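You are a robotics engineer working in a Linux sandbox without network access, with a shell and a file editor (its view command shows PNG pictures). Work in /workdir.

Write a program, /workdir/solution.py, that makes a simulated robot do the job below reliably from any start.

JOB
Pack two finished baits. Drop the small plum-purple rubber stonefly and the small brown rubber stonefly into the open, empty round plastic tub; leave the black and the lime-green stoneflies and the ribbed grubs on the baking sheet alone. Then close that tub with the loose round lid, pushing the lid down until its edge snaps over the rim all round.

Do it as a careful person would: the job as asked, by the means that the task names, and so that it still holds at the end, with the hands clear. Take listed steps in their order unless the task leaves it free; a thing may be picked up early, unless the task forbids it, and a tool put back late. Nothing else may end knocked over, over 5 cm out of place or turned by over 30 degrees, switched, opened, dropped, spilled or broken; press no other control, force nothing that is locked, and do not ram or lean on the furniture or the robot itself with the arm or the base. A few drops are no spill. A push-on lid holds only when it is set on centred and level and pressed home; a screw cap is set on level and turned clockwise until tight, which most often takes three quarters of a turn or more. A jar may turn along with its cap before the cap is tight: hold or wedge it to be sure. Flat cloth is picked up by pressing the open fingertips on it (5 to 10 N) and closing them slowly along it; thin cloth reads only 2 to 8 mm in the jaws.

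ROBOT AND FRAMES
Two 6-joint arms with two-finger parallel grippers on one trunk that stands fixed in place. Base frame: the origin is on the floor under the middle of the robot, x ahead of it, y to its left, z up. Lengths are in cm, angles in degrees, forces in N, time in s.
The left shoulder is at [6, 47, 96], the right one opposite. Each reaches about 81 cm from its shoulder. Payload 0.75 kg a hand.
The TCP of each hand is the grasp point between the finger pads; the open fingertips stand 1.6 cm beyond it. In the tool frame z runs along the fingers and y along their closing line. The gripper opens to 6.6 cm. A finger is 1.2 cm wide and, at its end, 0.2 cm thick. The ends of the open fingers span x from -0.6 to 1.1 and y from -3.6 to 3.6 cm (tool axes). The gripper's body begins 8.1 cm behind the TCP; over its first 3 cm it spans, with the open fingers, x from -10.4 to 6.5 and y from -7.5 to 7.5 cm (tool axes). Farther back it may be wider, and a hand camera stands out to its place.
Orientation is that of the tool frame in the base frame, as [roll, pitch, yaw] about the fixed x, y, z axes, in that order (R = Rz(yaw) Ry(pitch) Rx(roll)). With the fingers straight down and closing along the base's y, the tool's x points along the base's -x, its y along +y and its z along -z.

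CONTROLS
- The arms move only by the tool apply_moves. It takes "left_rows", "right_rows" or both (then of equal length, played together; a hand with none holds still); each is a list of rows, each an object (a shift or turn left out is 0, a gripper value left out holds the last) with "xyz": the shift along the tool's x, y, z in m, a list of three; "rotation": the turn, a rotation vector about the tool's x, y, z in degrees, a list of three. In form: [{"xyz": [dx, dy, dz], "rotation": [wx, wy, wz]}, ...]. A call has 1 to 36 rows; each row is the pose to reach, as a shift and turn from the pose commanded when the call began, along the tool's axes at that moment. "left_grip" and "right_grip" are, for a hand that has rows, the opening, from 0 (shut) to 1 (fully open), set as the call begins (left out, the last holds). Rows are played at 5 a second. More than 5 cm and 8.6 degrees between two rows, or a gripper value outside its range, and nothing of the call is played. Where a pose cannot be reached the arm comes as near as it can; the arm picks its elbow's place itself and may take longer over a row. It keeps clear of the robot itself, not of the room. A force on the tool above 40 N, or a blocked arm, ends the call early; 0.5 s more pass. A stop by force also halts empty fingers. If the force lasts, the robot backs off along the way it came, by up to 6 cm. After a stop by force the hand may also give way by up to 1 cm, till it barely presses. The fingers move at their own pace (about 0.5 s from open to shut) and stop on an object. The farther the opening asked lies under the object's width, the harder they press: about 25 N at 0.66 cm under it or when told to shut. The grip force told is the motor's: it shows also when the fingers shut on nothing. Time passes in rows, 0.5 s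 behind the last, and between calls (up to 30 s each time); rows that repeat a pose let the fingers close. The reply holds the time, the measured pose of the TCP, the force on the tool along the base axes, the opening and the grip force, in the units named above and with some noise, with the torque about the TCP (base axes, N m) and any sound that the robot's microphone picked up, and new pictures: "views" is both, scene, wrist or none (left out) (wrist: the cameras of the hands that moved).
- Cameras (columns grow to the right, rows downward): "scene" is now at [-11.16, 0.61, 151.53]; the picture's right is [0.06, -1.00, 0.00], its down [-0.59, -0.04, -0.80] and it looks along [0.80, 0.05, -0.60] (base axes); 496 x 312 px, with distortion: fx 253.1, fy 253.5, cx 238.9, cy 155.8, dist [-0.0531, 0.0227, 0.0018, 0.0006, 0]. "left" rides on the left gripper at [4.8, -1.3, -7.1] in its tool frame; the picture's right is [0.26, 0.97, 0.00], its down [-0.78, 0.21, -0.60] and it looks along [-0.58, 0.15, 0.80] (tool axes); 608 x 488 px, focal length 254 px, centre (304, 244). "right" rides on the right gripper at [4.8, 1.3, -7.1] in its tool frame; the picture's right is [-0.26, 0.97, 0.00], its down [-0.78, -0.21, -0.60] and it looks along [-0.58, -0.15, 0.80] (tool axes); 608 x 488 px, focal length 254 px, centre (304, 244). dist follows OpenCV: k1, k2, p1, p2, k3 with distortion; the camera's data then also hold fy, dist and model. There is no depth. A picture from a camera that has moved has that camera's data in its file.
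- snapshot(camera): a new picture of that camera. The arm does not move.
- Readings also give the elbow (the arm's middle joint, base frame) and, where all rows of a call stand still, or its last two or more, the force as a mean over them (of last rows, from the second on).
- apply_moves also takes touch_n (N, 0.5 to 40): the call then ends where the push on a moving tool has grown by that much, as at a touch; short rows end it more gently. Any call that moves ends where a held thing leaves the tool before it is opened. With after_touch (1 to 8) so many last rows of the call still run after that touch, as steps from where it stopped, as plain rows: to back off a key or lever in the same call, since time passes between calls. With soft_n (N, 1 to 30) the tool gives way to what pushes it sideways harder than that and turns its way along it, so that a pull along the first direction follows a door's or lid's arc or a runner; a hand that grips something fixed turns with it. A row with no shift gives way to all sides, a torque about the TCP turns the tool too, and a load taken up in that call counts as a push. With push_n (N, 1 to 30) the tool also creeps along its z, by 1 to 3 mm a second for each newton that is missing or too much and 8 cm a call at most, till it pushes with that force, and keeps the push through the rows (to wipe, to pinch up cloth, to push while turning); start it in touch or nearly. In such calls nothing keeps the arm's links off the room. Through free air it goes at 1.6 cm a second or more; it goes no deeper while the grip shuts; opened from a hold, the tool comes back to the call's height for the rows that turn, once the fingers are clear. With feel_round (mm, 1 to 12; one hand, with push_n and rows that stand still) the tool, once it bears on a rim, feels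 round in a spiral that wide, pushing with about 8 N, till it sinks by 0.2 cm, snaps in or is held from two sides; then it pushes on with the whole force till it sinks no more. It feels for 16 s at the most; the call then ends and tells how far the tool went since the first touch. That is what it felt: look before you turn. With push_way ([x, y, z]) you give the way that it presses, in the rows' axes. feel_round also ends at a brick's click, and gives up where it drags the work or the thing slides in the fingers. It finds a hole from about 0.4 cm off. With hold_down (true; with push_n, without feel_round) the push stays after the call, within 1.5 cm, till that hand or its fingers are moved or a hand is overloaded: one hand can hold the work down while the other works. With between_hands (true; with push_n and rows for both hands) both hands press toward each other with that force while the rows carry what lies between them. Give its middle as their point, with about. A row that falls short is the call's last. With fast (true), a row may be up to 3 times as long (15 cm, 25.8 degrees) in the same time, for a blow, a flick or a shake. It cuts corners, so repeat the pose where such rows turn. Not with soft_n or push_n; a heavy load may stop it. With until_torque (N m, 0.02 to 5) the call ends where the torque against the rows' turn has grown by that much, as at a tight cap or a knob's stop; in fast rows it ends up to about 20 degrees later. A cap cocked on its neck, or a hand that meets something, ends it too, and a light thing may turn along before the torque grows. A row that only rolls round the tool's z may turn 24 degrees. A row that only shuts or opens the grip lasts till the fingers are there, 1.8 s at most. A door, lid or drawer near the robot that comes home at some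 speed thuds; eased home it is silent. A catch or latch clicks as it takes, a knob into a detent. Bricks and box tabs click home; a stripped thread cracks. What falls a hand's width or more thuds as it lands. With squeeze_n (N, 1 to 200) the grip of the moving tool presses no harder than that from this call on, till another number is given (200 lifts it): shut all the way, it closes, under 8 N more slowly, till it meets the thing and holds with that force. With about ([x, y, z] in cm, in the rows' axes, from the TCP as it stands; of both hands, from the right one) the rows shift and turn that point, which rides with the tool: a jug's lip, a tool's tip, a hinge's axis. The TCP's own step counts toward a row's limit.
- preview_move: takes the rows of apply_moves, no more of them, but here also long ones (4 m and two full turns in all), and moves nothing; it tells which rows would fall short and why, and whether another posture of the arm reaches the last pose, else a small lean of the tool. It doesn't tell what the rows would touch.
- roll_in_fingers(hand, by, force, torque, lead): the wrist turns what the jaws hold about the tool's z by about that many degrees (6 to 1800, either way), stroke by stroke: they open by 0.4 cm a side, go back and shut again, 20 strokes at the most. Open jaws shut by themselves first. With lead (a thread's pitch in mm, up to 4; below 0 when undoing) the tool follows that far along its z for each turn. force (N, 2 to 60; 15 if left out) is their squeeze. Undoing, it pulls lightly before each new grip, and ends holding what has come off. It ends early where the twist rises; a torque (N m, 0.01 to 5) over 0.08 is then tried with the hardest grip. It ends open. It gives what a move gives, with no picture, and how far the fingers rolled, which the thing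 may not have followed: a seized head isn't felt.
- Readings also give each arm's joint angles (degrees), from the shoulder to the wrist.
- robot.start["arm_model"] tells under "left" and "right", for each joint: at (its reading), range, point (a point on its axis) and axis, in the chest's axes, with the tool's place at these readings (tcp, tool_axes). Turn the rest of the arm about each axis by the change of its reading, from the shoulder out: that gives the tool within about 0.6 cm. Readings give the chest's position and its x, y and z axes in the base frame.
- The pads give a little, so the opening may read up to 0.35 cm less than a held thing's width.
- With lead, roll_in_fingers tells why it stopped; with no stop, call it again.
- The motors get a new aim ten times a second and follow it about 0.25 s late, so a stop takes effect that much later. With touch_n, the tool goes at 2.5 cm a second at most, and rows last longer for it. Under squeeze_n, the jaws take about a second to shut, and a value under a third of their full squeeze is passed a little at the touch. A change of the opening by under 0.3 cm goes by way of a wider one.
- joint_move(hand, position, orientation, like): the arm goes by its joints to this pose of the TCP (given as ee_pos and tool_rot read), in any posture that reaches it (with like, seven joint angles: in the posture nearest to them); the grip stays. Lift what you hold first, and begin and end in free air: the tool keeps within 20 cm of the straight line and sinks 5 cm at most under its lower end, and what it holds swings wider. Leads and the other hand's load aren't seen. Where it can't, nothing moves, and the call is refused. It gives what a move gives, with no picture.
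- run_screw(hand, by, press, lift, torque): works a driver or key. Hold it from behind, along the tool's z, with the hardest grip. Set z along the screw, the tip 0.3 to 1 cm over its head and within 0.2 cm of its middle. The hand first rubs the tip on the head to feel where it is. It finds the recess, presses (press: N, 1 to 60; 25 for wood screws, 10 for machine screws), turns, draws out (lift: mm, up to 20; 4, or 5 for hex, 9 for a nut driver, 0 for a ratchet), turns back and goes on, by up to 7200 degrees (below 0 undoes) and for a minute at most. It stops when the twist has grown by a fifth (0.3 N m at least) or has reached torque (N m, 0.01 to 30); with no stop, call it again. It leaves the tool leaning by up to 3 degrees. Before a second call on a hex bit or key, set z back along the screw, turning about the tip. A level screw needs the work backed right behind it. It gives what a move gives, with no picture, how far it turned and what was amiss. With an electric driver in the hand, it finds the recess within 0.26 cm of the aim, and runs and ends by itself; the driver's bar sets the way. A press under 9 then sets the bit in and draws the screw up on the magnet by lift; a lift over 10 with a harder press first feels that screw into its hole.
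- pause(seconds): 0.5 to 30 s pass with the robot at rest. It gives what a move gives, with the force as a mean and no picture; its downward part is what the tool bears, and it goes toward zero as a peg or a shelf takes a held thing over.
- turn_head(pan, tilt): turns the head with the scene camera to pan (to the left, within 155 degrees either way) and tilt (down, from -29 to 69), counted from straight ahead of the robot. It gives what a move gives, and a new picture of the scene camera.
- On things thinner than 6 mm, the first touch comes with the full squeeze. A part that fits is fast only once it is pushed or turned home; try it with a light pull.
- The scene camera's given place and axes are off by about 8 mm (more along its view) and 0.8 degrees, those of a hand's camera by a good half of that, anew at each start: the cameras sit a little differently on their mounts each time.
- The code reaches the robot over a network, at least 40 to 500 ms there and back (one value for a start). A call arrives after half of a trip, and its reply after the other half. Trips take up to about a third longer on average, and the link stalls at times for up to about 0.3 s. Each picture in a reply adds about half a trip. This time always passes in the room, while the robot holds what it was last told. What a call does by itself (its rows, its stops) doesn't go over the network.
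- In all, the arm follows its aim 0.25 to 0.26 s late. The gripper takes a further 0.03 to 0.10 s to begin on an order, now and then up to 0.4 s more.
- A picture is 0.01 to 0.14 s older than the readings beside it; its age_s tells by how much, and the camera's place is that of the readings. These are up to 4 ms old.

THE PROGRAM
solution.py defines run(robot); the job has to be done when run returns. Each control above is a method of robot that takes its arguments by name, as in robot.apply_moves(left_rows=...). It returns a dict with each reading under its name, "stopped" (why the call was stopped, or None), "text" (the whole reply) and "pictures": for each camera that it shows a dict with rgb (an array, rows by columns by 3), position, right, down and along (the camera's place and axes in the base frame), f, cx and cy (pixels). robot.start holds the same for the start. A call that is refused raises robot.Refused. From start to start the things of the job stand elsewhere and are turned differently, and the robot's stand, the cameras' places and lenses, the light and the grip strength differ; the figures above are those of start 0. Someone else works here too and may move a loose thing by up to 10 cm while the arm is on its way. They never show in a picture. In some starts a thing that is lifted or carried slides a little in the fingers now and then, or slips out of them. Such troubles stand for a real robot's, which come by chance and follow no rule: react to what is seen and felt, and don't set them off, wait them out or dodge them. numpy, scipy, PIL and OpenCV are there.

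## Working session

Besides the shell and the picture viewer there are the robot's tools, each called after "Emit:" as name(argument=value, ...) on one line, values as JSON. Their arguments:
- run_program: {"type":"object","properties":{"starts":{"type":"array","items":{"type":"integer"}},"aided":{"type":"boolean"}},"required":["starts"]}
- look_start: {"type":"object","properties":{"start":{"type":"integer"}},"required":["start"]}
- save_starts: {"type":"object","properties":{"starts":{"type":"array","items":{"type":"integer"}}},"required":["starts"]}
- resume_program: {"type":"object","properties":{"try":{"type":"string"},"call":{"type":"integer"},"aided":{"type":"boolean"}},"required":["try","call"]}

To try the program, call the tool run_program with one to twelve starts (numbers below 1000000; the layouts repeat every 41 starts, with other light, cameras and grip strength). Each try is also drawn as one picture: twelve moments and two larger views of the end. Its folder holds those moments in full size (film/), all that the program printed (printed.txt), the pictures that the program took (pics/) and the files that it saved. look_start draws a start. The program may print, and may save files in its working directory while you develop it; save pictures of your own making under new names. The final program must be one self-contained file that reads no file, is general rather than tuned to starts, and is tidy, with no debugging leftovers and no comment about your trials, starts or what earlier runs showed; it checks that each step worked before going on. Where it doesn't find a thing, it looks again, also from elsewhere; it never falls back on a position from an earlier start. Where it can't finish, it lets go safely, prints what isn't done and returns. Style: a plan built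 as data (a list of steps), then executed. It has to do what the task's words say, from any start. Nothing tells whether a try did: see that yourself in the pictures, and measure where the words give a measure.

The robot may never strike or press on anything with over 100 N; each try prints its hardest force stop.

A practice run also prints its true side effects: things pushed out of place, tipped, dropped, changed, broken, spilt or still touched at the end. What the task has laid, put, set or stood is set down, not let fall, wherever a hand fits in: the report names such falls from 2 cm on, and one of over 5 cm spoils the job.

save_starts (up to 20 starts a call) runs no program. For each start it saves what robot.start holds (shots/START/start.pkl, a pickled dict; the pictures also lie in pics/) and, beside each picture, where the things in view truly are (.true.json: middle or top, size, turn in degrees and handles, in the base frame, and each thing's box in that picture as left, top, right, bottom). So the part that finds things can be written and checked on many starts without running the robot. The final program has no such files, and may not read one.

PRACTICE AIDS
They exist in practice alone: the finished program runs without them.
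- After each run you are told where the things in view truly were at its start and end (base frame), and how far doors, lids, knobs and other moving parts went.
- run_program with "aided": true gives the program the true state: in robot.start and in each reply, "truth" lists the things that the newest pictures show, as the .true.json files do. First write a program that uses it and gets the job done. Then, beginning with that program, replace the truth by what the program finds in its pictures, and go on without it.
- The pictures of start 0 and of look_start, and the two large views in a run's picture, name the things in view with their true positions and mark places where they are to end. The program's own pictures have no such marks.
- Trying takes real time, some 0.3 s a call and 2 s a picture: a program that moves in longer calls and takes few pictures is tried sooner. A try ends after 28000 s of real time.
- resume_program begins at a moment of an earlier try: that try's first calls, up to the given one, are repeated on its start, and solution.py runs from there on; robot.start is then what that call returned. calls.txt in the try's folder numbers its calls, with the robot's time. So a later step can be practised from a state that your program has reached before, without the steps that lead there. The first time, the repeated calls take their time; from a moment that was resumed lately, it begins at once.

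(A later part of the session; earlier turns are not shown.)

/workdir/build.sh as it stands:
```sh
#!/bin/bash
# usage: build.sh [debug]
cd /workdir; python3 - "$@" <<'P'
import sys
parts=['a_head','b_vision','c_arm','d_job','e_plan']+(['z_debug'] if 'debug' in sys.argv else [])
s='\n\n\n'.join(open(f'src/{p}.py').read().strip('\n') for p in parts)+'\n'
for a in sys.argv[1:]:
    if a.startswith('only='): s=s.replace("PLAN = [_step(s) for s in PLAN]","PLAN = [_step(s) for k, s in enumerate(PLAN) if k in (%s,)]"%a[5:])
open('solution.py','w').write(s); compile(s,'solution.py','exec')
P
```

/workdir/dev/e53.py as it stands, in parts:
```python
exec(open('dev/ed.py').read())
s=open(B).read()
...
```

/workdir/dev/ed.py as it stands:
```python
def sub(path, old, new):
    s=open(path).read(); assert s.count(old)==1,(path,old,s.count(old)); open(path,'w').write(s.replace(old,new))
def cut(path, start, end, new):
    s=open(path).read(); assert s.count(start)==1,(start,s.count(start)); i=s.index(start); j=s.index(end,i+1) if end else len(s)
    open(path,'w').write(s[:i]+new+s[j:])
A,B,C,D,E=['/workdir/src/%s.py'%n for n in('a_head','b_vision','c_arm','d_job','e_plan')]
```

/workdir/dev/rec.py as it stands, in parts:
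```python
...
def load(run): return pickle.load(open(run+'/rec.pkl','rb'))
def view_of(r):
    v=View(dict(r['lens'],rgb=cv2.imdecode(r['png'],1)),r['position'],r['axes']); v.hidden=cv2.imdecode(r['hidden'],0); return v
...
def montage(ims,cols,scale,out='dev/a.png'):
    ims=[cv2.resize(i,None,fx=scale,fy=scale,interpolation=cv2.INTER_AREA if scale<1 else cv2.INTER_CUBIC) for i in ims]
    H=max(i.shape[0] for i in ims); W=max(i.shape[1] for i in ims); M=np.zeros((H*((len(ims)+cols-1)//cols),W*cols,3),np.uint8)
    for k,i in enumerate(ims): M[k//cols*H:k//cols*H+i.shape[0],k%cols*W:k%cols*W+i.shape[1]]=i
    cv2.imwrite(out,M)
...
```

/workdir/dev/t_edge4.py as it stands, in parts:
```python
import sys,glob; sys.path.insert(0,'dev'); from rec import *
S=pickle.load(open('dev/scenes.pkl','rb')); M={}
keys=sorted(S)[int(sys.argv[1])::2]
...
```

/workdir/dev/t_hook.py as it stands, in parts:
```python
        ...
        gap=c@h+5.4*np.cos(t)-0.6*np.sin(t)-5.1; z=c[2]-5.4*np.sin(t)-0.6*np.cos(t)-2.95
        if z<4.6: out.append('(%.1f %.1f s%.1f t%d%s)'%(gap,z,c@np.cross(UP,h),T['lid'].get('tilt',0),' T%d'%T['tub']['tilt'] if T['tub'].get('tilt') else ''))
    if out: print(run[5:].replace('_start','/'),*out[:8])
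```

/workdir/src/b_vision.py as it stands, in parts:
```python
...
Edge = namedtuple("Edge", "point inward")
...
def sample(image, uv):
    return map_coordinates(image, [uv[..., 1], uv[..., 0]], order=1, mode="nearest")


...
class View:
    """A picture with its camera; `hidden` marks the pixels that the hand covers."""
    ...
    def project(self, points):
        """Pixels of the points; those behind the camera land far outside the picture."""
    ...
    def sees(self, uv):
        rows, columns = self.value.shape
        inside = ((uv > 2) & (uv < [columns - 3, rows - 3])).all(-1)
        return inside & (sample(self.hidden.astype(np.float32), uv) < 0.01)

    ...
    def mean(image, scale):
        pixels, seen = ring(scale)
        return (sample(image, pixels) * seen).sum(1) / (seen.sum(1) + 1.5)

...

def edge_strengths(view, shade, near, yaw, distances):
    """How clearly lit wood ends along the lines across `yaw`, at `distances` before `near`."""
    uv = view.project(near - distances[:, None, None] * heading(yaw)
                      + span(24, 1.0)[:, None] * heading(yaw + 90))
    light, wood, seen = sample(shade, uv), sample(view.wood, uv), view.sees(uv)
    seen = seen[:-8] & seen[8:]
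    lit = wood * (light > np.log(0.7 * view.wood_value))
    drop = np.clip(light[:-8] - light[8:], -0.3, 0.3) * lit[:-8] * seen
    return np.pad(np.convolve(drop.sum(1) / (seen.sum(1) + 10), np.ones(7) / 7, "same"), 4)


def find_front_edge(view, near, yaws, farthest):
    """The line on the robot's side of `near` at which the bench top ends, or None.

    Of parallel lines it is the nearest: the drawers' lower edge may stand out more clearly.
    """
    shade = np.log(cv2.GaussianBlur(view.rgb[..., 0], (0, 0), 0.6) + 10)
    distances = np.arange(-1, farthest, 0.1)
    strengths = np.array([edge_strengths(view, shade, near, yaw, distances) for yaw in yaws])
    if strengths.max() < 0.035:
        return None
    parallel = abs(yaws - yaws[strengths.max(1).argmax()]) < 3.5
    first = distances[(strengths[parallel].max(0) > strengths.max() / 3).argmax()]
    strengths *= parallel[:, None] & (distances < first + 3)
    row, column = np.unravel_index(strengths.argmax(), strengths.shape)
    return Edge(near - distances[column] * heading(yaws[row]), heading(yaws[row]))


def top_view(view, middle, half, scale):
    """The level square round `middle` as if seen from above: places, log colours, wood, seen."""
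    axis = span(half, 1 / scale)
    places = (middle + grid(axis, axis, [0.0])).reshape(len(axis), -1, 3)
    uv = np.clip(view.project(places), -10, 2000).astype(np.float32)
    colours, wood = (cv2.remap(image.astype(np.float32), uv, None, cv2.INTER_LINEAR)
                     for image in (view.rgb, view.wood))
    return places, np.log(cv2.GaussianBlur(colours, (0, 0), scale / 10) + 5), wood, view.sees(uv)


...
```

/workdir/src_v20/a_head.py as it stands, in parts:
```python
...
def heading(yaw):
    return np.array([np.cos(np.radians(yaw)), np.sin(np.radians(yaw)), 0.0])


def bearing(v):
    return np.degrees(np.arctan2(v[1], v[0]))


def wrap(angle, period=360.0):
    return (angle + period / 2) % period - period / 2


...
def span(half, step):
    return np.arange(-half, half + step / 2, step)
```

View /workdir/dev/a.png

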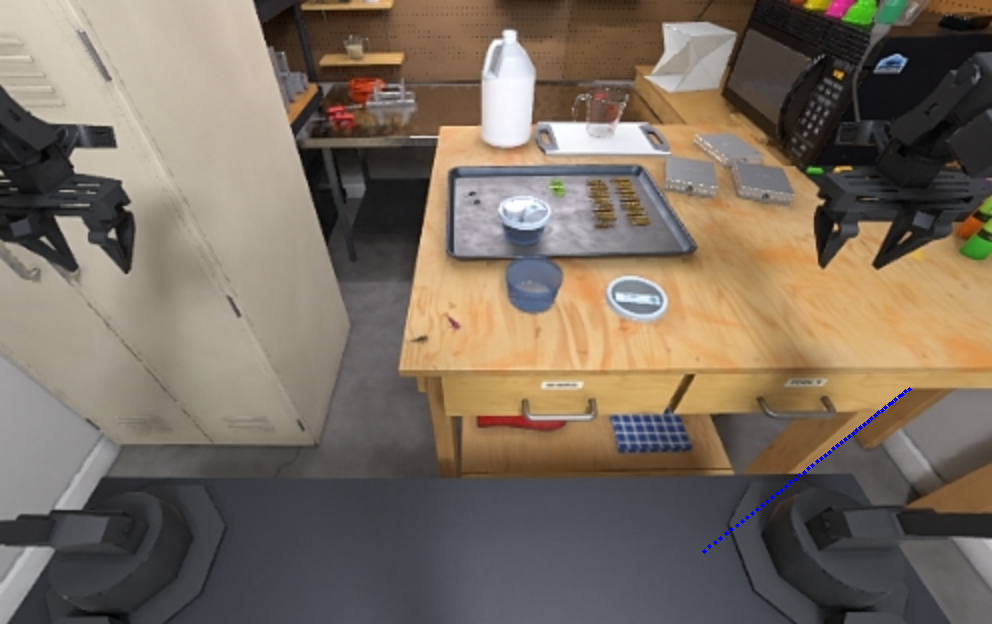

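```bash
cd /workdir && cat > dev/t_edge6.py <<'E'
import sys,glob; sys.path.insert(0,'dev'); from rec import *
from scipy.ndimage import maximum_filter, uniform_filter1d
S=pickle.load(open('dev/scenes.pkl','rb'))
hard=[1025,10,38,451,123,100,232,90,172,132,30,92,287,8,174,26,25,1][int(sys.argv[1])::2]
d=np.arange(-1,40,.1); Y=span(70,1.0); dd=d[4:-4]
V=[(ch,c) for ch in ('r','g','rg','rgb') for c in (0.3,0.15,0.08)]
R={}
for s in hard:
    p,near=S[s]; v=View(p)
    L=np.log(cv2.GaussianBlur(v.rgb,(0,0),0.6)+10); M={k:[] for k in V}
    for yaw in Y:
        uv=v.project(near-d[:,None,None]*heading(yaw)+span(24,1.0)[:,None]*heading(yaw+90)).astype(np.float32)
        l=cv2.remap(L,uv,None,cv2.INTER_LINEAR); wood=cv2.remap(v.wood.astype(np.float32),uv,None,cv2.INTER_LINEAR); seen=v.sees(uv); seen=seen[:-8]&seen[8:]
        lit=(wood*(l[...,0]>np.log(0.7*v.wood_value)))[:-8]*seen
        df=l[:-8]-l[8:]
        for ch,c in V:
            x=df[...,['rgb'.index(k) for k in ch]].mean(-1)
            M[ch,c].append(uniform_filter1d((np.clip(x/c,-1,1)*lit).sum(1)/(seen.sum(1)+10),7))
    ty=45 if s%41==0 else 0
    for k in V:
        m=np.array(M[k]); pk=np.argwhere((m==maximum_filter(m,(11,31)))&(m>0.03))
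        t=m[abs(Y-ty)<3][:,(dd>15)&(dd<18)].max()
        nr=max([m[i,j] for i,j in pk if dd[j]<15],default=0)
        ob=max([m[i,j] for i,j in pk if dd[j]>15 and abs(Y[i]-ty)>3],default=0)
        dr=m[abs(Y-ty)<4][:,dd>19].max()
        R[s,k]=(t,nr,ob,dr)
pickle.dump(R,open('dev/r%s.pkl'%sys.argv[1],'wb'))
E
python3 dev/t_edge6.py 0 & python3 dev/t_edge6.py 1; wait; python3 - <<'E'
import pickle,numpy as np
R={**pickle.load(open('dev/r0.pkl','rb')),**pickle.load(open('dev/r1.pkl','rb'))}
for k in dict.fromkeys(k for _,k in R):
    a=np.array([v for (s,kk),v in R.items() if kk==k])
    print(k,'true min %.2f'%a[:,0].min(),'max near/obl/drawer',a[:,1:].max(0).round(2),'ratios',(a[:,1:]/a[:,:1]).max(0).round(2),'1025',np.round(R[1025,k],2))
E
```

```text
('r', 0.3) true min 0.36 max near/obl/drawer [0.2  0.52 0.56] ratios [0.42 1.44 1.55] 1025 [0.36 0.11 0.52 0.56]
('r', 0.15) true min 0.68 max near/obl/drawer [0.23 0.65 0.67] ratios [0.29 0.95 0.98] 1025 [0.68 0.17 0.65 0.67]
('r', 0.08) true min 0.82 max near/obl/drawer [0.26 0.68 0.71] ratios [0.32 0.84 0.86] 1025 [0.82 0.2  0.68 0.71]
('g', 0.3) true min 0.49 max near/obl/drawer [0.2  0.48 0.5 ] ratios [0.37 0.86 0.85] 1025 [0.62 0.1  0.38 0.5 ]
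('g', 0.15) true min 0.80 max near/obl/drawer [0.26 0.52 0.64] ratios [0.31 0.64 0.79] 1025 [0.82 0.17 0.52 0.64]
('g', 0.08) true min 0.83 max near/obl/drawer [0.32 0.58 0.69] ratios [0.39 0.7  0.84] 1025 [0.83 0.25 0.58 0.69]
('rg', 0.3) true min 0.48 max near/obl/drawer [0.2  0.48 0.53] ratios [0.39 0.93 1.07] 1025 [0.49 0.1  0.45 0.53]
('rg', 0.15) true min 0.79 max near/obl/drawer [0.24 0.6  0.66] ratios [0.29 0.76 0.84] 1025 [0.79 0.16 0.6  0.66]
('rg', 0.08) true min 0.83 max near/obl/drawer [0.3  0.65 0.7 ] ratios [0.36 0.79 0.85] 1025 [0.83 0.21 0.65 0.7 ]
('rgb', 0.3) true min 0.53 max near/obl/drawer [0.2  0.46 0.45] ratios [0.34 0.77 0.73] 1025 [0.62 0.09 0.32 0.45]
('rgb', 0.15) true min 0.81 max near/obl/drawer [0.24 0.49 0.59] ratios [0.29 0.61 0.73] 1025 [0.81 0.15 0.46 0.59]
('rgb', 0.08) true min 0.83 max near/obl/drawer [0.31 0.52 0.66] ratios [0.37 0.63 0.79] 1025 [0.83 0.26 0.52 0.66]
```

```bash
cd /workdir && cat > dev/e54.py <<'E'
exec(open('dev/ed.py').read())
cut(B,'def edge_strengths','def top_view','''def edge_strengths(view, shade, near, yaw, distances):
    """The share of each line across `yaw`, at `distances` before `near`, on which lit wood ends."""
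    uv = view.project(near - distances[:, None, None] * heading(yaw)
                      + span(24, 1.0)[:, None] * heading(yaw + 90))
    light, seen = sample(shade, uv), view.sees(uv)
    seen = seen[:-8] & seen[8:]
    lit = sample(view.wood, uv) * (sample(view.value, uv) > 0.65 * view.wood_value)
    drop = np.tanh((light[:-8] - light[8:]) / 0.13) * lit[:-8] * seen
    return np.pad(np.convolve(drop.sum(1) / (seen.sum(1) + 10), np.ones(7) / 7, "same"), 4)


def find_front_edge(view, near, yaws, farthest):
    """The line on the robot's side of `near` at which the bench top ends, or None.

    It is the nearest of the clear lines: farther ones belong to the drawers and the legs.
    """
    shade = np.log(cv2.GaussianBlur(view.rgb, (0, 0), 0.6) + 10) @ [0.4, 0.5, 0.1]
    distances = np.arange(-1, farthest, 0.1)
    strengths = np.array([edge_strengths(view, shade, near, yaw, distances) for yaw in yaws])
    if strengths.max() < 0.2:
        return None
    strengths *= distances < distances[(strengths.max(0) > 0.6 * strengths.max()).argmax()] + 3
    row, column = np.unravel_index(strengths.argmax(), strengths.shape)
    return Edge(near - distances[column] * heading(yaws[row]), heading(yaws[row]))


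''')
E
python3 dev/e54.py
cat > dev/t_edge3.py <<'E'
import sys,glob; sys.path.insert(0,'dev'); from rec import *
import rec
from scipy.ndimage import maximum_filter
_es=rec.edge_strengths; ROWS=[]
def es(*a): r=_es(*a); ROWS.append(r); return r
rec.edge_strengths=es
def margin(d):
    m=np.array(ROWS); ROWS.clear(); p=m.max(0); k=int(round((d+1)*10))
    return p[k], (p[:max(k-25,1)].max())/m.max(), p[k]/max(p[k+25:].max(),1e-3)
D=[]
if sys.argv[1]=='scene':
  S=pickle.load(open('dev/scenes.pkl','rb'))
  for s in sorted(S,key=lambda s:(s%41,s)):
    p,near=S[s]; v=View(p)
    e=find_front_edge(v,near,span(70,1.0),40); y=bearing(e.inward); d=(near-e.point)@e.inward; D.append((d,*margin(d)))
    if not 15.2<d<17.9 or abs(wrap(y,45))>2.1: print(s,y,d)
else:
  for run in sorted(glob.glob('runs/*'))[60:]:
    if '055_start22' in run: continue
    try: R=load(run)
    except Exception: continue
    first=True
    for r in R:
        if r['f']=='find_front_edge' and r['out']:
            sc=r['lens'].get('dist') is not None
            if sc and first: first=False; continue
            e0=Edge(*r['out']); ROWS.clear(); e=find_front_edge(view_of(r),*r['args']); near=r['args'][0]
            d0=(near-e0.point)@e0.inward
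            if e is None: print(run,r['n'],'none'); continue
            d=(near-e.point)@e.inward; D.append((d-d0,*margin(d)))
            if abs(d-d0)>0.25 or D[-1][2]>0.45: print(run,r['n'],sc,'%.1f %.1f'%(d0,d),np.array(D[-1]))
D=np.array(D); print(len(D),'d, strength, nearer/max, true/farther'); print(np.percentile(D,[0,2,50,98,100],axis=0))
E
(time python3 dev/t_edge3.py scene) > dev/o1.txt 2>&1 & (time python3 dev/t_edge3.py hand) > dev/o2.txt 2>&1; wait; cat dev/o1.txt dev/o2.txt
```

```text
164 d, strength, nearer/max, true/farther
[[15.4   0.72  0.17  1.19]
 [15.6   0.77  0.18  1.43]
 [16.4   0.82  0.21  2.53]
 [17.5   0.83  0.3   5.11]
 [17.7   0.83  0.3   5.51]]

real	2m54.774s
user	2m54.305s
sys	0m0.241s
Traceback (most recent call last):
  File "/workdir/dev/t_edge3.py", line 30, in <module>
    d=(near-e.point)@e.inward; D.append((d-d0,*margin(d)))
                                               ~~~~~~^^^
  File "/workdir/dev/t_edge3.py", line 9, in margin
    return p[k], (p[:max(k-25,1)].max())/m.max(), p[k]/max(p[k+25:].max(),1e-3)
                                                           ~~~~~~~~~~~~^^
ValueError: zero-size array to reduction operation maximum which has no identity

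real	0m1.803s
user	0m1.556s
sys	0m0.204s
```

```bash
cd /workdir && sed -i 's/p\[k+25:\].max()/p[k+25:].max(initial=0)/' dev/t_edge3.py && time python3 dev/t_edge3.py hand
```

```text
runs/057_start16 81 False 9.9 9.9 [0.   0.53 0.65 2.15]
runs/058_start85 134 False 4.4 4.7 [ 0.3   0.4   0.43 42.83]
runs/058_start85 136 False 4.4 4.6 [0.2  0.45 0.46 2.32]
483 d, strength, nearer/max, true/farther
[[ -0.2    0.34   0.     1.16]
 [ -0.1    0.41   0.05   1.56]
 [  0.     0.72   0.19   4.02]
 [  0.1    0.83   0.39 467.59]
 [  0.3    0.83   0.65 741.67]]
real	3m7.775s
user	3m1.627s
sys	0m4.305s
```

```bash
cd /workdir && cat > dev/t_edge7.py <<'E'
import sys,glob; sys.path.insert(0,'dev'); from rec import *
ims=[]
for run,n in (('runs/057_start16',81),('runs/058_start85',134),('runs/058_start85',136)):
    r=[r for r in load(run) if r['f']=='find_front_edge' and r['n']==n][0]; v=view_of(r); near,yaws,far=r['args']
    shade = np.log(cv2.GaussianBlur(v.rgb, (0, 0), 0.6) + 10) @ [0.4, 0.5, 0.1]; d=np.arange(-1,far,.1)
    m=np.array([edge_strengths(v,shade,near,y,d) for y in yaws]); i,j=np.unravel_index(m.argmax(),m.shape); im=bgr(v)
    i2,j2=np.unravel_index(m[:,:j-25].argmax(),m[:,:j-25].shape)
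    for a,b,c in ((i,j,(255,0,0)),(i2,j2,(0,0,255))):
        for q in v.project(near-d[b]*heading(yaws[a])+span(24,1.0)[:,None]*heading(yaws[a]+90)): cv2.circle(im,tuple(np.clip(q,-999,999).astype(int).tolist()),2,c,-1)
    ims.append(im)
montage(ims,3,0.9)
E
python3 dev/t_edge7.py
```

```text
(no output)
```

View /workdir/dev/a.png

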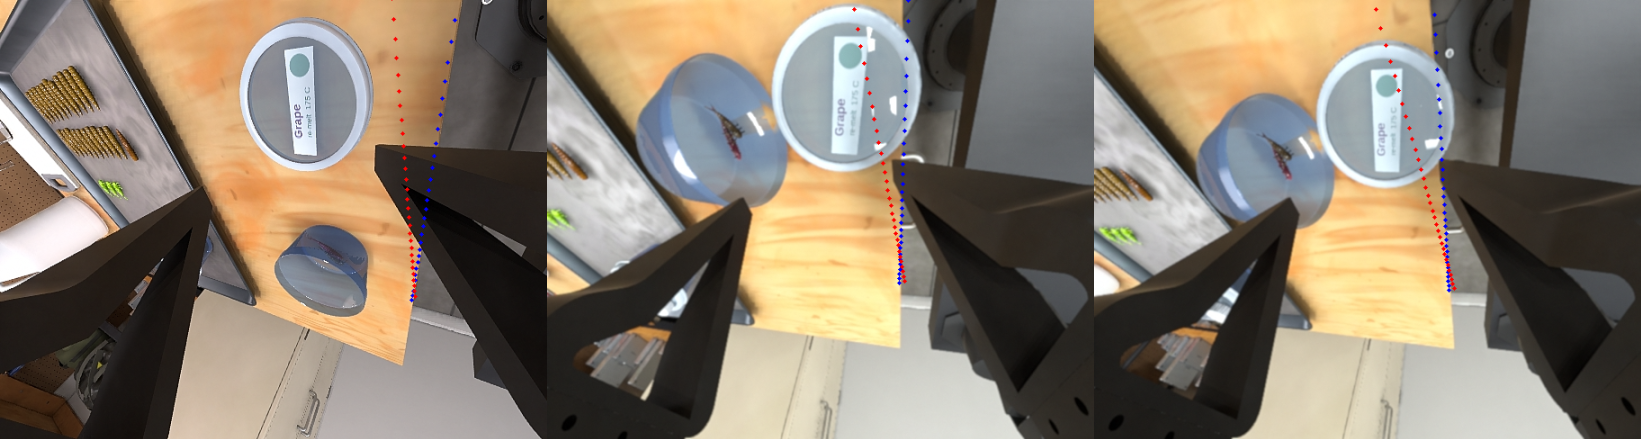

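```bash
cd /workdir && sed -i 's/strengths.max()).argmax()\] + 3/strengths.max()).argmax()] + 4/' src/b_vision.py && ./build.sh && python3 dev/lint.py; ./build.sh debug; cat dev/sum.py | head -40; cat dev/lg.sh
```

```text
1529 lines
import sys,re
for run in sys.argv[1:]:
    L=open(run+'/log.txt').read().split('\n'); step=''; out=[]; T0=None; rel=''; t=''; op=''; pend=False
    for l in L:
        if l.startswith('=='): step=l[3:]
        if l.startswith('!!'): out.append('<'+step[:14]+': '+l[11:75]+'>')
        m=re.match(r'#(\d+) t(\d+)',l)
        if m: t=m.group(2)
        m=re.search(r' op ([0-9.]+)',l)
        if m: op=m.group(1)
        if 'heard' in l: out.append('SNAP' if 'snap' in l[l.index('heard'):] else l[l.index('heard'):][:24])
        if "'push_n': 1" in l and step.startswith('press'): out.append('P')
        if 'SLOPE' in l: out.append(rel+' '+re.sub(' +',' ',l[10:]).replace('[ ','['))
        if 'snapshot' in l and step.startswith(('hook','look at','level','press','leave')):
            tt=re.search(r'tub(\[.*?\]) t(\d+)',l); d=re.search(r'lid(\[.*?\]) t(\d+)',l)
            if tt and d:
                T,Dd=eval(tt.group(1)),eval(d.group(1))
                if T0 is None: T0=T; out.append('op'+op)
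                rel='%.1f,%.1f,%.1f/%s m%.1f'%(*(a-b for a,b in zip(Dd,T)),d.group(2),((T[0]-T0[0])**2+(T[1]-T0[1])**2)**.5)
    print(run[5:],'t'+t,*out,open(run+'/printed.txt').read().strip().split('\n')[-1][:40])
#!/bin/bash
# compact log view: lg.sh RUN fromCall toCall
awk -v a=$2 -v b=$3 '/^#/{n=substr($1,2)+0} n>=a&&n<=b' $1/log.txt | grep -v '^     err\|find_round ok\|mount_offset' | sed -e 's/  */ /g; s/\[ /[/g; s/\. / /g; s/ q \[[^]]*\]//; s/ [0-9.]*s$//; s/, /,/g; s/snapshot [a-z]* */S /; s/fit_round/fit/; s/find_flies/ff/; s/ t[0-9]* \([lr]\) / \1 /; s/_grip.: \(....\)[0-9]*/ \1/; s/; the commanded.*//; s/stopped in row/STOP/' | tr -d "{}'" | cut -c1-${W:-150}
```

Emit:
run_program(starts=[1025,1029,1037,1038,1039,1040,1041,1042,1043,1044,1045,1046], aided=true)

```text
start 1025: the program ran to its end; ended at 287 s after 140 calls; force stops 0; side effects: none; picture: runs/088_start1025/film.png
truly, at the start (base frame, cm): plum stonefly middle [54.7, 14.6, 94.3], turned 140.0 degrees; bait tub middle [46.1, 1.4, 97.0], turned 109.0 degrees; brown stonefly middle [36.6, 15.2, 94.3], turned 14.0 degrees
truly, at the end (base frame, cm): bait tub middle [46.2, 3.2, 97.0], turned 106.0 degrees
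truly, parts that move: hook drawer slides from 0 (shut) to 300 (open) mm: 0 at the start, 0 to 0 on the way, 0 at the end; tool drawer slides from 0 (shut) to 300 (open) mm: 0 at the start, 0 to 0 on the way, 0 at the end
done

start 1029: the program ran to its end; ended at 323 s after 147 calls; force stops 0; side effects: none; picture: runs/088_start1029/film.png
truly, at the start (base frame, cm): plum stonefly middle [49.6, 15.2, 94.3], turned 85.0 degrees; bait tub middle [33.8, 14.1, 97.0], turned 176.0 degrees; brown stonefly middle [30.9, 28.4, 94.3], turned -129.0 degrees; tool drawer middle [43.6, -32.4, 83.5], slid to 0.0 (shut 0.0, open 30.0); jug cap middle [61.9, 17.0, 101.2], turned -90.0 degrees; tub lid middle [42.0, -5.0, 94.6], turned -90.0 degrees; tub lid middle [62.9, 14.7, 99.9], turned -90.0 degrees; hook drawer middle [43.6, 10.4, 83.5], slid to 0.0 (shut 0.0, open 30.0); plastisol puck middle [62.9, 14.7, 96.7], turned -90.0 degrees; bait tub middle [62.9, 14.7, 97.4], turned -90.0 degrees; chartreuse bottle cap middle [56.0, -82.0, 108.0], turned -90.0 degrees
truly, at the end (base frame, cm): bait tub middle [32.7, 14.2, 97.0], turned 173.0 degrees; tub lid middle [32.7, 14.2, 99.6], turned -82.0 degrees; tool drawer middle [43.6, -32.4, 83.5], slid to 0.0 (shut 0.0, open 30.0); chartreuse bottle cap middle [56.0, -82.0, 108.0], turned -90.0 degrees
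truly, parts that move: tool drawer slides from 0 (shut) to 300 (open) mm: 0 at the start, 0 to 0 on the way, 0 at the end; hook drawer slides from 0 (shut) to 300 (open) mm: 0 at the start, 0 to 0 on the way, 0 at the end
pick up the plum stonefly: the plum stonefly is no longer where it was
done

start 1037: the program ran to its end; ended at 321 s after 173 calls; force stops 0; side effects: none; picture: runs/088_start1037/film.png
truly, at the start (base frame, cm): plum stonefly middle [42.1, 19.2, 94.3], turned 173.0 degrees; bait tub middle [40.0, 10.3, 97.0], turned -87.0 degrees; brown stonefly middle [41.4, 30.1, 94.3], turned -106.0 degrees; tub lid middle [42.0, -5.0, 94.6], turned -90.0 degrees; jug cap middle [61.9, 17.0, 101.2], turned -90.0 degrees; tool drawer middle [43.6, -32.4, 83.5], slid to 0.0 (shut 0.0, open 30.0); tub lid middle [62.9, 14.7, 99.9], turned -90.0 degrees; hook drawer middle [43.6, 10.4, 83.5], slid to 0.0 (shut 0.0, open 30.0); plastisol puck middle [62.9, 14.7, 96.7], turned -90.0 degrees; bait tub middle [62.9, 14.7, 97.4], turned -90.0 degrees; chartreuse bottle cap middle [56.0, -82.0, 108.0], turned -90.0 degrees
truly, at the end (base frame, cm): bait tub middle [38.9, 10.5, 97.0], turned -83.0 degrees; tool drawer middle [43.6, -32.4, 83.5], slid to 0.0 (shut 0.0, open 30.0); tub lid middle [38.9, 10.5, 99.6], turned -74.0 degrees; chartreuse bottle cap middle [56.0, -82.0, 108.0], turned -90.0 degrees
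truly, parts that move: tool drawer slides from 0 (shut) to 300 (open) mm: 0 at the start, 0 to 0 on the way, 0 at the end; hook drawer slides from 0 (shut) to 300 (open) mm: 0 at the start, 0 to 0 on the way, 0 at the end
pick up the plum stonefly: the plum stonefly is not in the fingers
done

start 1038: the program ran to its end; ended at 285 s after 151 calls; force stops 0; side effects: none; picture: runs/088_start1038/film.png
truly, at the start (base frame, cm): plum stonefly middle [33.9, 13.0, 94.3], turned -75.0 degrees; bait tub middle [34.0, -8.1, 97.0], turned -121.0 degrees; brown stonefly middle [44.7, 13.6, 94.3], turned 108.0 degrees; tub lid middle [42.0, -25.0, 94.6], turned -90.0 degrees; hook drawer middle [43.6, -9.6, 83.5], slid to 0.0 (shut 0.0, open 30.0); jug cap middle [61.9, -3.0, 101.2], turned -90.0 degrees; tub lid middle [62.9, -5.3, 99.9], turned -90.0 degrees; plastisol puck middle [62.9, -5.3, 96.7], turned -90.0 degrees; bait tub middle [62.9, -5.3, 97.4], turned -90.0 degrees; amber grub middle [65.3, -23.8, 94.9]
truly, at the end (base frame, cm): plum stonefly middle [32.7, -7.2, 94.7], turned -61.0 degrees; bait tub middle [33.1, -7.9, 97.0], turned -121.0 degrees; tool drawer middle [43.6, -52.4, 83.5], slid to 0.0 (shut 0.0, open 30.0); tub lid middle [33.1, -7.9, 99.6], turned -90.0 degrees
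truly, parts that move: hook drawer slides from 0 (shut) to 300 (open) mm: 0 at the start, 0 to 0 on the way, 0 at the end; tool drawer slides from 0 (shut) to 300 (open) mm: 0 at the start, 0 to 0 on the way, 0 at the end
pick up the plum stonefly: the plum stonefly is no longer where it was
done

start 1039: the program ran to its end; ended at 248 s after 131 calls; force stops 0; side effects: none; picture: runs/088_start1039/film.png
truly, at the start (base frame, cm): plum stonefly middle [39.5, 31.3, 94.3], turned 179.0 degrees; bait tub middle [34.3, 11.1, 97.0], turned -23.0 degrees; brown stonefly middle [31.2, 26.1, 94.3], turned -125.0 degrees; tool drawer middle [43.6, -32.4, 83.5], slid to 0.0 (shut 0.0, open 30.0); jug cap middle [61.9, 17.0, 101.2], turned -90.0 degrees; tub lid middle [62.9, 14.7, 99.9], turned -90.0 degrees; chartreuse bottle cap middle [56.0, -82.0, 108.0], turned -90.0 degrees; plastisol puck middle [62.9, 14.7, 96.7], turned -90.0 degrees; bait tub middle [62.9, 14.7, 97.4], turned -90.0 degrees
truly, at the end (base frame, cm): bait tub middle [33.2, 11.7, 97.0], turned -21.0 degrees; tool drawer middle [43.6, -32.4, 83.5], slid to 0.0 (shut 0.0, open 30.0); tub lid middle [33.2, 11.7, 99.6], turned -91.0 degrees; chartreuse bottle cap middle [56.0, -82.0, 108.0], turned -90.0 degrees
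truly, parts that move: tool drawer slides from 0 (shut) to 300 (open) mm: 0 at the start, 0 to 0 on the way, 0 at the end; hook drawer slides from 0 (shut) to 300 (open) mm: 0 at the start, 0 to 0 on the way, 0 at the end
done

start 1040: the program ran to its end; ended at 234 s after 130 calls; force stops 0; side effects: none; picture: runs/088_start1040/film.png
truly, at the start (base frame, cm): plum stonefly middle [39.5, 28.7, 94.3], turned -86.0 degrees; bait tub middle [45.7, 10.4, 97.0], turned 119.0 degrees; brown stonefly middle [39.2, 23.5, 94.3], turned 36.0 degrees; tool drawer middle [48.6, -37.4, 83.5], slid to 0.0 (shut 0.0, open 30.0); jug cap middle [66.9, 12.0, 101.2], turned -90.0 degrees; hook drawer middle [48.6, 5.4, 83.5], slid to 0.0 (shut 0.0, open 30.0); tub lid middle [47.0, -10.0, 94.6], turned -90.0 degrees
truly, at the end (base frame, cm): bait tub middle [44.0, 10.3, 97.0], turned 123.0 degrees; tool drawer middle [48.6, -37.4, 83.5], slid to 0.0 (shut 0.0, open 30.0); tub lid middle [44.0, 10.3, 99.6], turned -81.0 degrees
truly, parts that move: tool drawer slides from 0 (shut) to 300 (open) mm: 0 at the start, 0 to 0 on the way, 0 at the end; hook drawer slides from 0 (shut) to 300 (open) mm: 0 at the start, 0 to 0 on the way, 0 at the end
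done

start 1041: the program ran to its end; ended at 334 s after 164 calls; force stops 0; side effects: none; picture: runs/088_start1041/film.png
truly, at the start (base frame, cm): plum stonefly middle [39.1, 27.5, 94.3], turned -160.0 degrees; bait tub middle [40.1, 16.6, 97.0], turned -40.0 degrees; brown stonefly middle [54.8, 41.2, 94.3], turned -179.0 degrees; tool drawer middle [48.6, -27.4, 83.5], slid to 0.0 (shut 0.0, open 30.0); jug cap middle [66.9, 22.0, 101.2], turned -90.0 degrees
truly, at the end (base frame, cm): bait tub middle [39.2, 16.6, 97.0], turned -39.0 degrees; tub lid middle [39.2, 16.6, 99.7], turned -70.0 degrees; tool drawer middle [48.6, -27.4, 83.5], slid to 0.0 (shut 0.0, open 30.0)
truly, parts that move: tool drawer slides from 0 (shut) to 300 (open) mm: 0 at the start, 0 to 0 on the way, 0 at the end; hook drawer slides from 0 (shut) to 300 (open) mm: 0 at the start, 0 to 0 on the way, 0 at the end
level the lid: the lid's edge is not to be seen
done

start 1042: the program ran to its end; ended at 352 s after 169 calls; force stops 0; side effects: none; picture: runs/088_start1042/film.png
truly, at the start (base frame, cm): plum stonefly middle [47.4, 19.6, 94.3], turned 132.0 degrees; bait tub middle [42.8, 7.9, 97.0], turned -92.0 degrees; brown stonefly middle [26.5, 19.9, 94.3], turned -98.0 degrees; tool drawer middle [43.6, -37.4, 83.5], slid to 0.0 (shut 0.0, open 30.0); jug cap middle [61.9, 12.0, 101.2], turned -90.0 degrees; tub lid middle [62.9, 9.7, 99.9], turned -90.0 degrees; tub lid middle [42.0, -10.0, 94.6], turned -90.0 degrees; hook drawer middle [43.6, 5.4, 83.5], slid to 0.0 (shut 0.0, open 30.0); plastisol puck middle [62.9, 9.7, 96.7], turned -90.0 degrees; bait tub middle [62.9, 9.7, 97.4], turned -90.0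 degrees
truly, at the end (base frame, cm): bait tub middle [41.3, 8.1, 97.0], turned -94.0 degrees; tool drawer middle [43.6, -37.4, 83.5], slid to 0.0 (shut 0.0, open 30.0); tub lid middle [41.3, 8.1, 99.7], turned -71.0 degrees
truly, parts that move: tool drawer slides from 0 (shut) to 300 (open) mm: 0 at the start, 0 to 0 on the way, 0 at the end; hook drawer slides from 0 (shut) to 300 (open) mm: 0 at the start, 0 to 0 on the way, 0 at the end
pick up the plum stonefly: the plum stonefly is no longer where it was
pick up the brown stonefly: the brown stonefly is not in the fingers
drop the brown stonefly: the left arm was stopped: stopped in row 6 (left hand): the held thing left the tool; the commanded pose is now the measured one
done

start 1043: the program ran to its end; ended at 297 s after 161 calls; force stops 0; side effects: none; picture: runs/088_start1043/film.png
truly, at the start (base frame, cm): plum stonefly middle [40.5, 6.9, 94.3], turned 12.0 degrees; bait tub middle [38.0, -2.4, 97.0], turned 41.0 degrees; tool drawer middle [48.6, -47.4, 83.5], slid to 0.0 (shut 0.0, open 30.0); tub lid middle [47.0, -20.0, 94.6], turned -90.0 degrees
truly, at the end (base frame, cm): plum stonefly middle [38.0, -4.2, 94.7], turned 121.0 degrees; bait tub middle [37.8, -2.5, 97.0], turned 41.0 degrees; brown stonefly middle [38.2, -0.8, 94.7], turned 16.0 degrees; tool drawer middle [48.6, -47.4, 83.5], slid to 0.0 (shut 0.0, open 30.0)
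truly, parts that move: tool drawer slides from 0 (shut) to 300 (open) mm: 0 at the start, 0 to 0 on the way, 0 at the end; hook drawer slides from 0 (shut) to 300 (open) mm: 0 at the start, 0 to 0 on the way, 0 at the end
done

start 1044: the program ran to its end; ended at 270 s after 152 calls; force stops 0; side effects: none; picture: runs/088_start1044/film.png
truly, at the start (base frame, cm): plum stonefly middle [34.1, 22.5, 94.3], turned -41.0 degrees; bait tub middle [41.4, 11.6, 97.0], turned 83.0 degrees; brown stonefly middle [44.3, 31.7, 94.3], turned -67.0 degrees; jug cap middle [61.9, 17.0, 101.2], turned -90.0 degrees; tool drawer middle [43.6, -32.4, 83.5], slid to 0.0 (shut 0.0, open 30.0); tub lid middle [42.0, -5.0, 94.6], turned -90.0 degrees; tub lid middle [62.9, 14.7, 99.9], turned -90.0 degrees; hook drawer middle [43.6, 10.4, 83.5], slid to 0.0 (shut 0.0, open 30.0); plastisol puck middle [62.9, 14.7, 96.7], turned -90.0 degrees; bait tub middle [62.9, 14.7, 97.4], turned -90.0 degrees; chartreuse bottle cap middle [56.0, -82.0, 108.0], turned -90.0 degrees
truly, at the end (base frame, cm): bait tub middle [40.1, 11.9, 97.0], turned 81.0 degrees; tool drawer middle [43.6, -32.4, 83.5], slid to 0.0 (shut 0.0, open 30.0); tub lid middle [40.1, 11.9, 99.6], turned -73.0 degrees; chartreuse bottle cap middle [56.0, -82.0, 108.0], turned -90.0 degrees
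truly, parts that move: tool drawer slides from 0 (shut) to 300 (open) mm: 0 at the start, 0 to 0 on the way, 0 at the end; hook drawer slides from 0 (shut) to 300 (open) mm: 0 at the start, 0 to 0 on the way, 0 at the end
pick up the plum stonefly: the plum stonefly is no longer where it was
done

start 1045: the program ran to its end; ended at 279 s after 151 calls; force stops 0; side effects: none; picture: runs/088_start1045/film.png
truly, at the start (base frame, cm): plum stonefly middle [41.6, 20.9, 94.3], turned 64.0 degrees; bait tub middle [30.8, 10.0, 97.0], turned 91.0 degrees; brown stonefly middle [41.6, 28.6, 94.3], turned 90.0 degrees; tool drawer middle [43.6, -32.4, 83.5], slid to 0.0 (shut 0.0, open 30.0); tub lid middle [42.0, -5.0, 94.6], turned -90.0 degrees; jug cap middle [61.9, 17.0, 101.2], turned -90.0 degrees; tub lid middle [62.9, 14.7, 99.9], turned -90.0 degrees; hook drawer middle [43.6, 10.4, 83.5], slid to 0.0 (shut 0.0, open 30.0); plastisol puck middle [62.9, 14.7, 96.7], turned -90.0 degrees; bait tub middle [62.9, 14.7, 97.4], turned -90.0 degrees; chartreuse bottle cap middle [56.0, -82.0, 108.0], turned -90.0 degrees
truly, at the end (base frame, cm): bait tub middle [29.6, 11.1, 97.0], turned 85.0 degrees; tool drawer middle [43.6, -32.4, 83.5], slid to 0.0 (shut 0.0, open 30.0); tub lid middle [29.6, 11.1, 99.6], turned -78.0 degrees; chartreuse bottle cap middle [56.0, -82.0, 108.0], turned -90.0 degrees
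truly, parts that move: tool drawer slides from 0 (shut) to 300 (open) mm: 0 at the start, 0 to 0 on the way, 0 at the end; hook drawer slides from 0 (shut) to 300 (open) mm: 0 at the start, 0 to 0 on the way, 0 at the end
pick up the brown stonefly: the brown stonefly is not in the fingers
done

start 1046: the program ran to its end; ended at 281 s after 138 calls; force stops 0; side effects: none; picture: runs/088_start1046/film.png
truly, at the start (base frame, cm): plum stonefly middle [44.9, -5.1, 94.3], turned -151.0 degrees; bait tub middle [36.3, -4.5, 97.0], turned -179.0 degrees; brown stonefly middle [32.0, 8.8, 94.3], turned 146.0 degrees; tub lid middle [42.0, -25.0, 94.6], turned -90.0 degrees; hook drawer middle [43.6, -9.6, 83.5], slid to 0.0 (shut 0.0, open 30.0); jug cap middle [61.9, -3.0, 101.2], turned -90.0 degrees; tub lid middle [62.9, -5.3, 99.9], turned -90.0 degrees; plastisol puck middle [62.9, -5.3, 96.7], turned -90.0 degrees
truly, at the end (base frame, cm): plum stonefly middle [37.9, -5.4, 94.7], turned 49.0 degrees; bait tub middle [35.8, -5.7, 97.0], turned -179.0 degrees; brown stonefly middle [36.7, -7.6, 94.7], turned 123.0 degrees; tool drawer middle [43.6, -52.4, 83.5], slid to 0.0 (shut 0.0, open 30.0); tub lid middle [35.8, -5.7, 99.6], turned -94.0 degrees; olive grub middle [66.6, -32.1, 94.9], turned -88.0 degrees
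truly, parts that move: hook drawer slides from 0 (shut) to 300 (open) mm: 0 at the start, 0 to 0 on the way, 0 at the end; tool drawer slides from 0 (shut) to 300 (open) mm: 0 at the start, 0 to 0 on the way, 0 at the end
done
```

```bash
cd /workdir && cp -r src src_v21 && python3 dev/sum.py runs/088*; for s in 1037 1042 1045; do n=$(grep -B30 -m1 'not in the fingers' runs/088_start$s/log.txt | grep '^#' | tail -1 | cut -d' ' -f1 | tr -d '#'); echo "--- $s"; dev/lg.sh runs/088_start$s $((n-9)) $((n+7)); done
```

```text
088_start1025 t287 op0.76 0.0,0.3,2.7/0 m0.2 [0.3 0.4] stray [-0.2 0.3] P SNAP done
088_start1029 t322 <pick up the pl: the plum stonefly is no longer where it was> op0.67 0.0,0.0,2.7/0 m1.0 [-0.3 -0.6] stray [-0.8 0.5] SNAP P done
088_start1037 t321 <pick up the pl: the plum stonefly is not in the fingers> op0.75 0.0,0.0,2.7/0 m0.6 [-0.2 -0.5] stray [-0.4 0.2] SNAP P done
088_start1038 t285 <pick up the pl: the plum stonefly is no longer where it was> op0.74 0.0,0.0,2.7/0 m0.9 [-0.5 0.1] stray [-0.6 0.1] SNAP P done
088_start1039 t248 op0.74 0.0,0.0,2.7/0 m1.2 [-0.2 -0.4] stray [-0.7 0.6] SNAP P done
088_start1040 t234 op0.74 0.0,0.0,2.7/0 m1.7 [-0.6 -0.4] stray [-0.8 0.3] SNAP P done
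088_start1041 t334 op0.67 0.1,-0.2,2.7/0 m0.9 [-3.6 0.8] stray [-0.5 0.4] <level the lid: the lid's edge is not to be seen> P SNAP done
088_start1042 t351 <pick up the pl: the plum stonefly is no longer where it was> <pick up the br: the brown stonefly is not in the fingers> heard: thud stopped in r <drop the brown: the left arm was stopped: stopped in row 6 (left hand): the held> op0.78 -0.1,-0.1,2.7/0 m1.4 [-0.5 -0.6] stray [-1. 0.3] P SNAP done
088_start1043 t297 op0.75 -0.1,0.0,2.7/0 m0.1 [-0.5 -0.3] stray [0.1 0.2] SNAP P done
088_start1044 t270 <pick up the pl: the plum stonefly is no longer where it was> op0.72 0.0,0.1,2.7/0 m1.3 [0.2 -1.3] stray [-1.1 0.8] SNAP P done
088_start1045 t279 <pick up the br: the brown stonefly is not in the fingers> op0.7 0.0,0.0,2.7/0 m1.5 [-0.8 0.2] stray [-0.6 0.4] SNAP P done
088_start1046 t281 op0.75 0.1,0.1,2.7/0 m0.6 [-0.7 0. ] stray [-0.2 0.3] SNAP P done
--- 1037
#21 l r2 tip [40.94 19.83 95.82] op 2.99 [2.0,-1.2,-10.0]
#22 l r1 tip [41.11 19.7 96.35] op 2.99 [2.2,-0.9,-8.2]
#23 l jm tip [41.09 19.69 96.32] op 2.99 [-0.4,0.8,4.6]
#24 l r4 tip [41.04 19.73 97.17] op 2.99 [12.5,-9.5,0.1]
#25 S pl[42.1,19.2,94.3] y173 tub[40.0,10.3,97.0] t0 br[41.4,30.1,94.3] y-106 lid[42.0,-5.0,94.6] t0
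 ff [plum [40.6 19.9] y170 s0.82]
#26 l r4 tip [40.86 19.8 95.44] op 2.99 [1.6,0.4,7.3]
#27 l r13 push_n: 6 tip [40.94 19.66 94.35] op 2.96 [-3.3,1.9,16.3]
#28 l r2 tip [40.94 19.67 94.35] op 2.96 [-3.8,3.7,10.2]
#29 l r2 left 0.0 tip [40.62 19.28 94.27] op 0.0 [-0.6,-3.5,8.9]
#30 l r2 left 0.44 tip [41.21 20.1 94.36] op 2.91 [2.2,4.1,9.6]
!! TROUBLE the plum stonefly is not in the fingers
#31 l r7 tip [37.49 21.57 98.5 ] op 3.01 [10.7,-8.8,-1.5]
#32 l jm tip [37.41 21.6 98.41] op 3.01 [-2.5,0.5,4.5]
#33 l r6 tip [37.72 21.55 110.5 ] op 3.01 [-0.8,0.9,-7.5]
== find the things
#34 l r14 tip [30.09 47.1 116.08] op 3.01 [-9.2,-2.1,-12.2]
#35 turn_head None pl[41.9,16.8,94.3] y101 tub[40.0,10.3,97.0] t0 br[41.4,30.1,94.3] y-106
 fit [38.85 8.41 94 ] axis [0.1 0 ] sup 0.85
 fit [40.98 -6.47 94 ] axis [0.1 -0 ] sup 0.86
 find_front_edge [25.28 -6.47 94 ] 0.0
 ff [brown [40.3 27.2] y70 s0.82,plum [40.6 15.5] y100 s0.91]
== look into the tub
#36 l r19 tip [37.49 9.64 107.68] op 3.01 [-11.2,14.2,-7.9]
#37 l r2 left 1.0 tip [37.56 9.58 107.7 ] op 6.58 [-3.1,5.2,-0.8]
--- 1042
#53 l r10 tip [26.67 19.57 105.04] op 6.6 [-6.7,8.8,-4.4]
#54 S pl[44.3,6.4,94.7] y135 tub[42.8,7.9,97.0] t0 br[26.5,19.9,94.3] y-98 lid[42.0,-10.0,94.6] t0
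 ff []
#55 l r2 left 0.45 tip [26.68 19.54 105.06] op 2.98 [-5.3,8.1,-3.9]
#56 l r7 tip [27.51 19.55 97.06] op 2.98 [-0.4,-1.7,6.4]
#57 S pl[44.3,6.4,94.7] y135 tub[42.8,7.9,97.0] t0 br[26.5,19.9,94.3] y-98 lid[42.0,-10.0,94.6] t0
 ff []
#58 l r4 tip [27.67 19.57 95.23] op 2.98 [0.1,-1.9,7.0]
#59 l r13 push_n: 6 tip [27.69 19.52 94.04] op 2.98 [1.3,-2.0,12.2]
#60 l r2 tip [27.69 19.52 94.04] op 2.98 [-0.6,-0.7,10.5]
#61 l r2 left 0.0 tip [28.07 19.52 93.99] op 0.08 [5.8,-3.4,9.1]
#62 l r2 left 0.45 tip [28.03 19.51 94 ] op 2.95 [0.8,-2.6,3.9]
!! TROUBLE the brown stonefly is not in the fingers
#63 l r10 tip [27.76 19.58 101.2 ] op 3.02 [1.0,-1.6,-8.2]
#64 l jm tip [27.74 19.61 101.26] op 3.02 [1.4,-1.2,6.6]
#65 l r5 tip [27.66 19.63 111.51] op 3.02 [-9.4,12.0,-11.0]
== find the things
#66 l r18 tip [29.96 46.94 115.99] op 3.02 [-10.1,0.4,-12.2]
#67 turn_head None pl[44.3,6.4,94.7] y135 tub[42.8,7.9,97.0] t0 br[27.9,17.6,94.3] y-99 lid[42.0,-10.0,94.6] t0
 fit [42.35 7.92 94 ] axis [-0 -0.] sup 0.79
 fit [41.71 -9.66 94 ] axis [-0 0.] sup 0.83
 find_front_edge [25.81 -9.66 94 ] 0.0
 ff []
== look into the tub
#68 l r19 tip [40.73 9.73 107.65] op 3.02 [-9.7,10.8,-5.7]
#69 l r2 left 1.0 tip [40.81 9.63 107.69] op 6.59 [-3.0,3.8,1.4]
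--- 1045
#35 l r14 tip [41.75 29.6 104.93] op 6.6 [12.5,-6.4,3.2]
#36 S pl[30.9,9.5,94.7] y121 tub[30.8,10.0,97.0] t0 br[41.6,28.6,94.3] y90 lid[42.0,-5.0,94.6] t0
 ff [brown [42 29.6] y90 s0.82]
#37 l r2 left 0.45 tip [41.7 29.59 104.94] op 2.99 [12.6,-6.2,1.4]
#38 l r7 tip [42.01 29.76 97.11] op 2.99 [3.2,-2.4,6.9]
#39 S pl[30.9,9.5,94.7] y121 tub[30.8,10.0,97.0] t0 br[41.6,28.6,94.3] y90 lid[42.0,-5.0,94.6] t0
 ff [brown [42 29.3] y90 s0.80]
#40 l r4 tip [42.14 29.32 95.21] op 2.99 [3.3,-0.4,6.2]
#41 l r13 push_n: 6 tip [42.25 29.3 93.98] op 2.89 [7.7,-2.3,19.7]
#42 l r2 tip [42.24 29.3 93.98] op 2.9 [-2.9,2.6,3.8]
#43 l r2 left 0.0 tip [42.17 29.28 93.99] op 0.01 [0.3,0.8,5.7]
#44 l r2 left 0.43 tip [42.21 29.23 93.99] op 2.87 [5.9,-2.1,8.2]
!! TROUBLE the brown stonefly is not in the fingers
#45 l r10 tip [42 29.26 101.13] op 2.92 [-0.8,1.9,-10.2]
#46 l jm tip [42.04 29.3 101.08] op 2.92 [0.3,0.3,4.1]
#47 l r5 tip [42.02 29.3 111.36] op 2.92 [-17.9,8.2,-14.3]
== find the things
#48 l r19 tip [29.71 47.01 116.11] op 2.92 [10.7,-0.4,11.1]
#49 turn_head None pl[30.9,9.5,94.7] y121 tub[30.8,10.0,97.0] t0 br[35.1,19.3,94.3] y-83
 fit [29.68 9.61 94 ] axis [-0 -0.] sup 0.87
 fit [41.63 -5.67 94 ] axis [0.2 -0 ] sup 0.97
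 find_front_edge [24.63 -5.67 94 ] 0.0
 ff [brown [34.1 18.5] y90 s0.91]
== look into the tub
#50 l r19 tip [29.79 9.55 107.82] op 2.92 [-10.8,16.9,-12.1]
#51 l r2 left 1.0 tip [29.8 9.53 107.83] op 6.61 [-6.5,10.7,-5.5]
```

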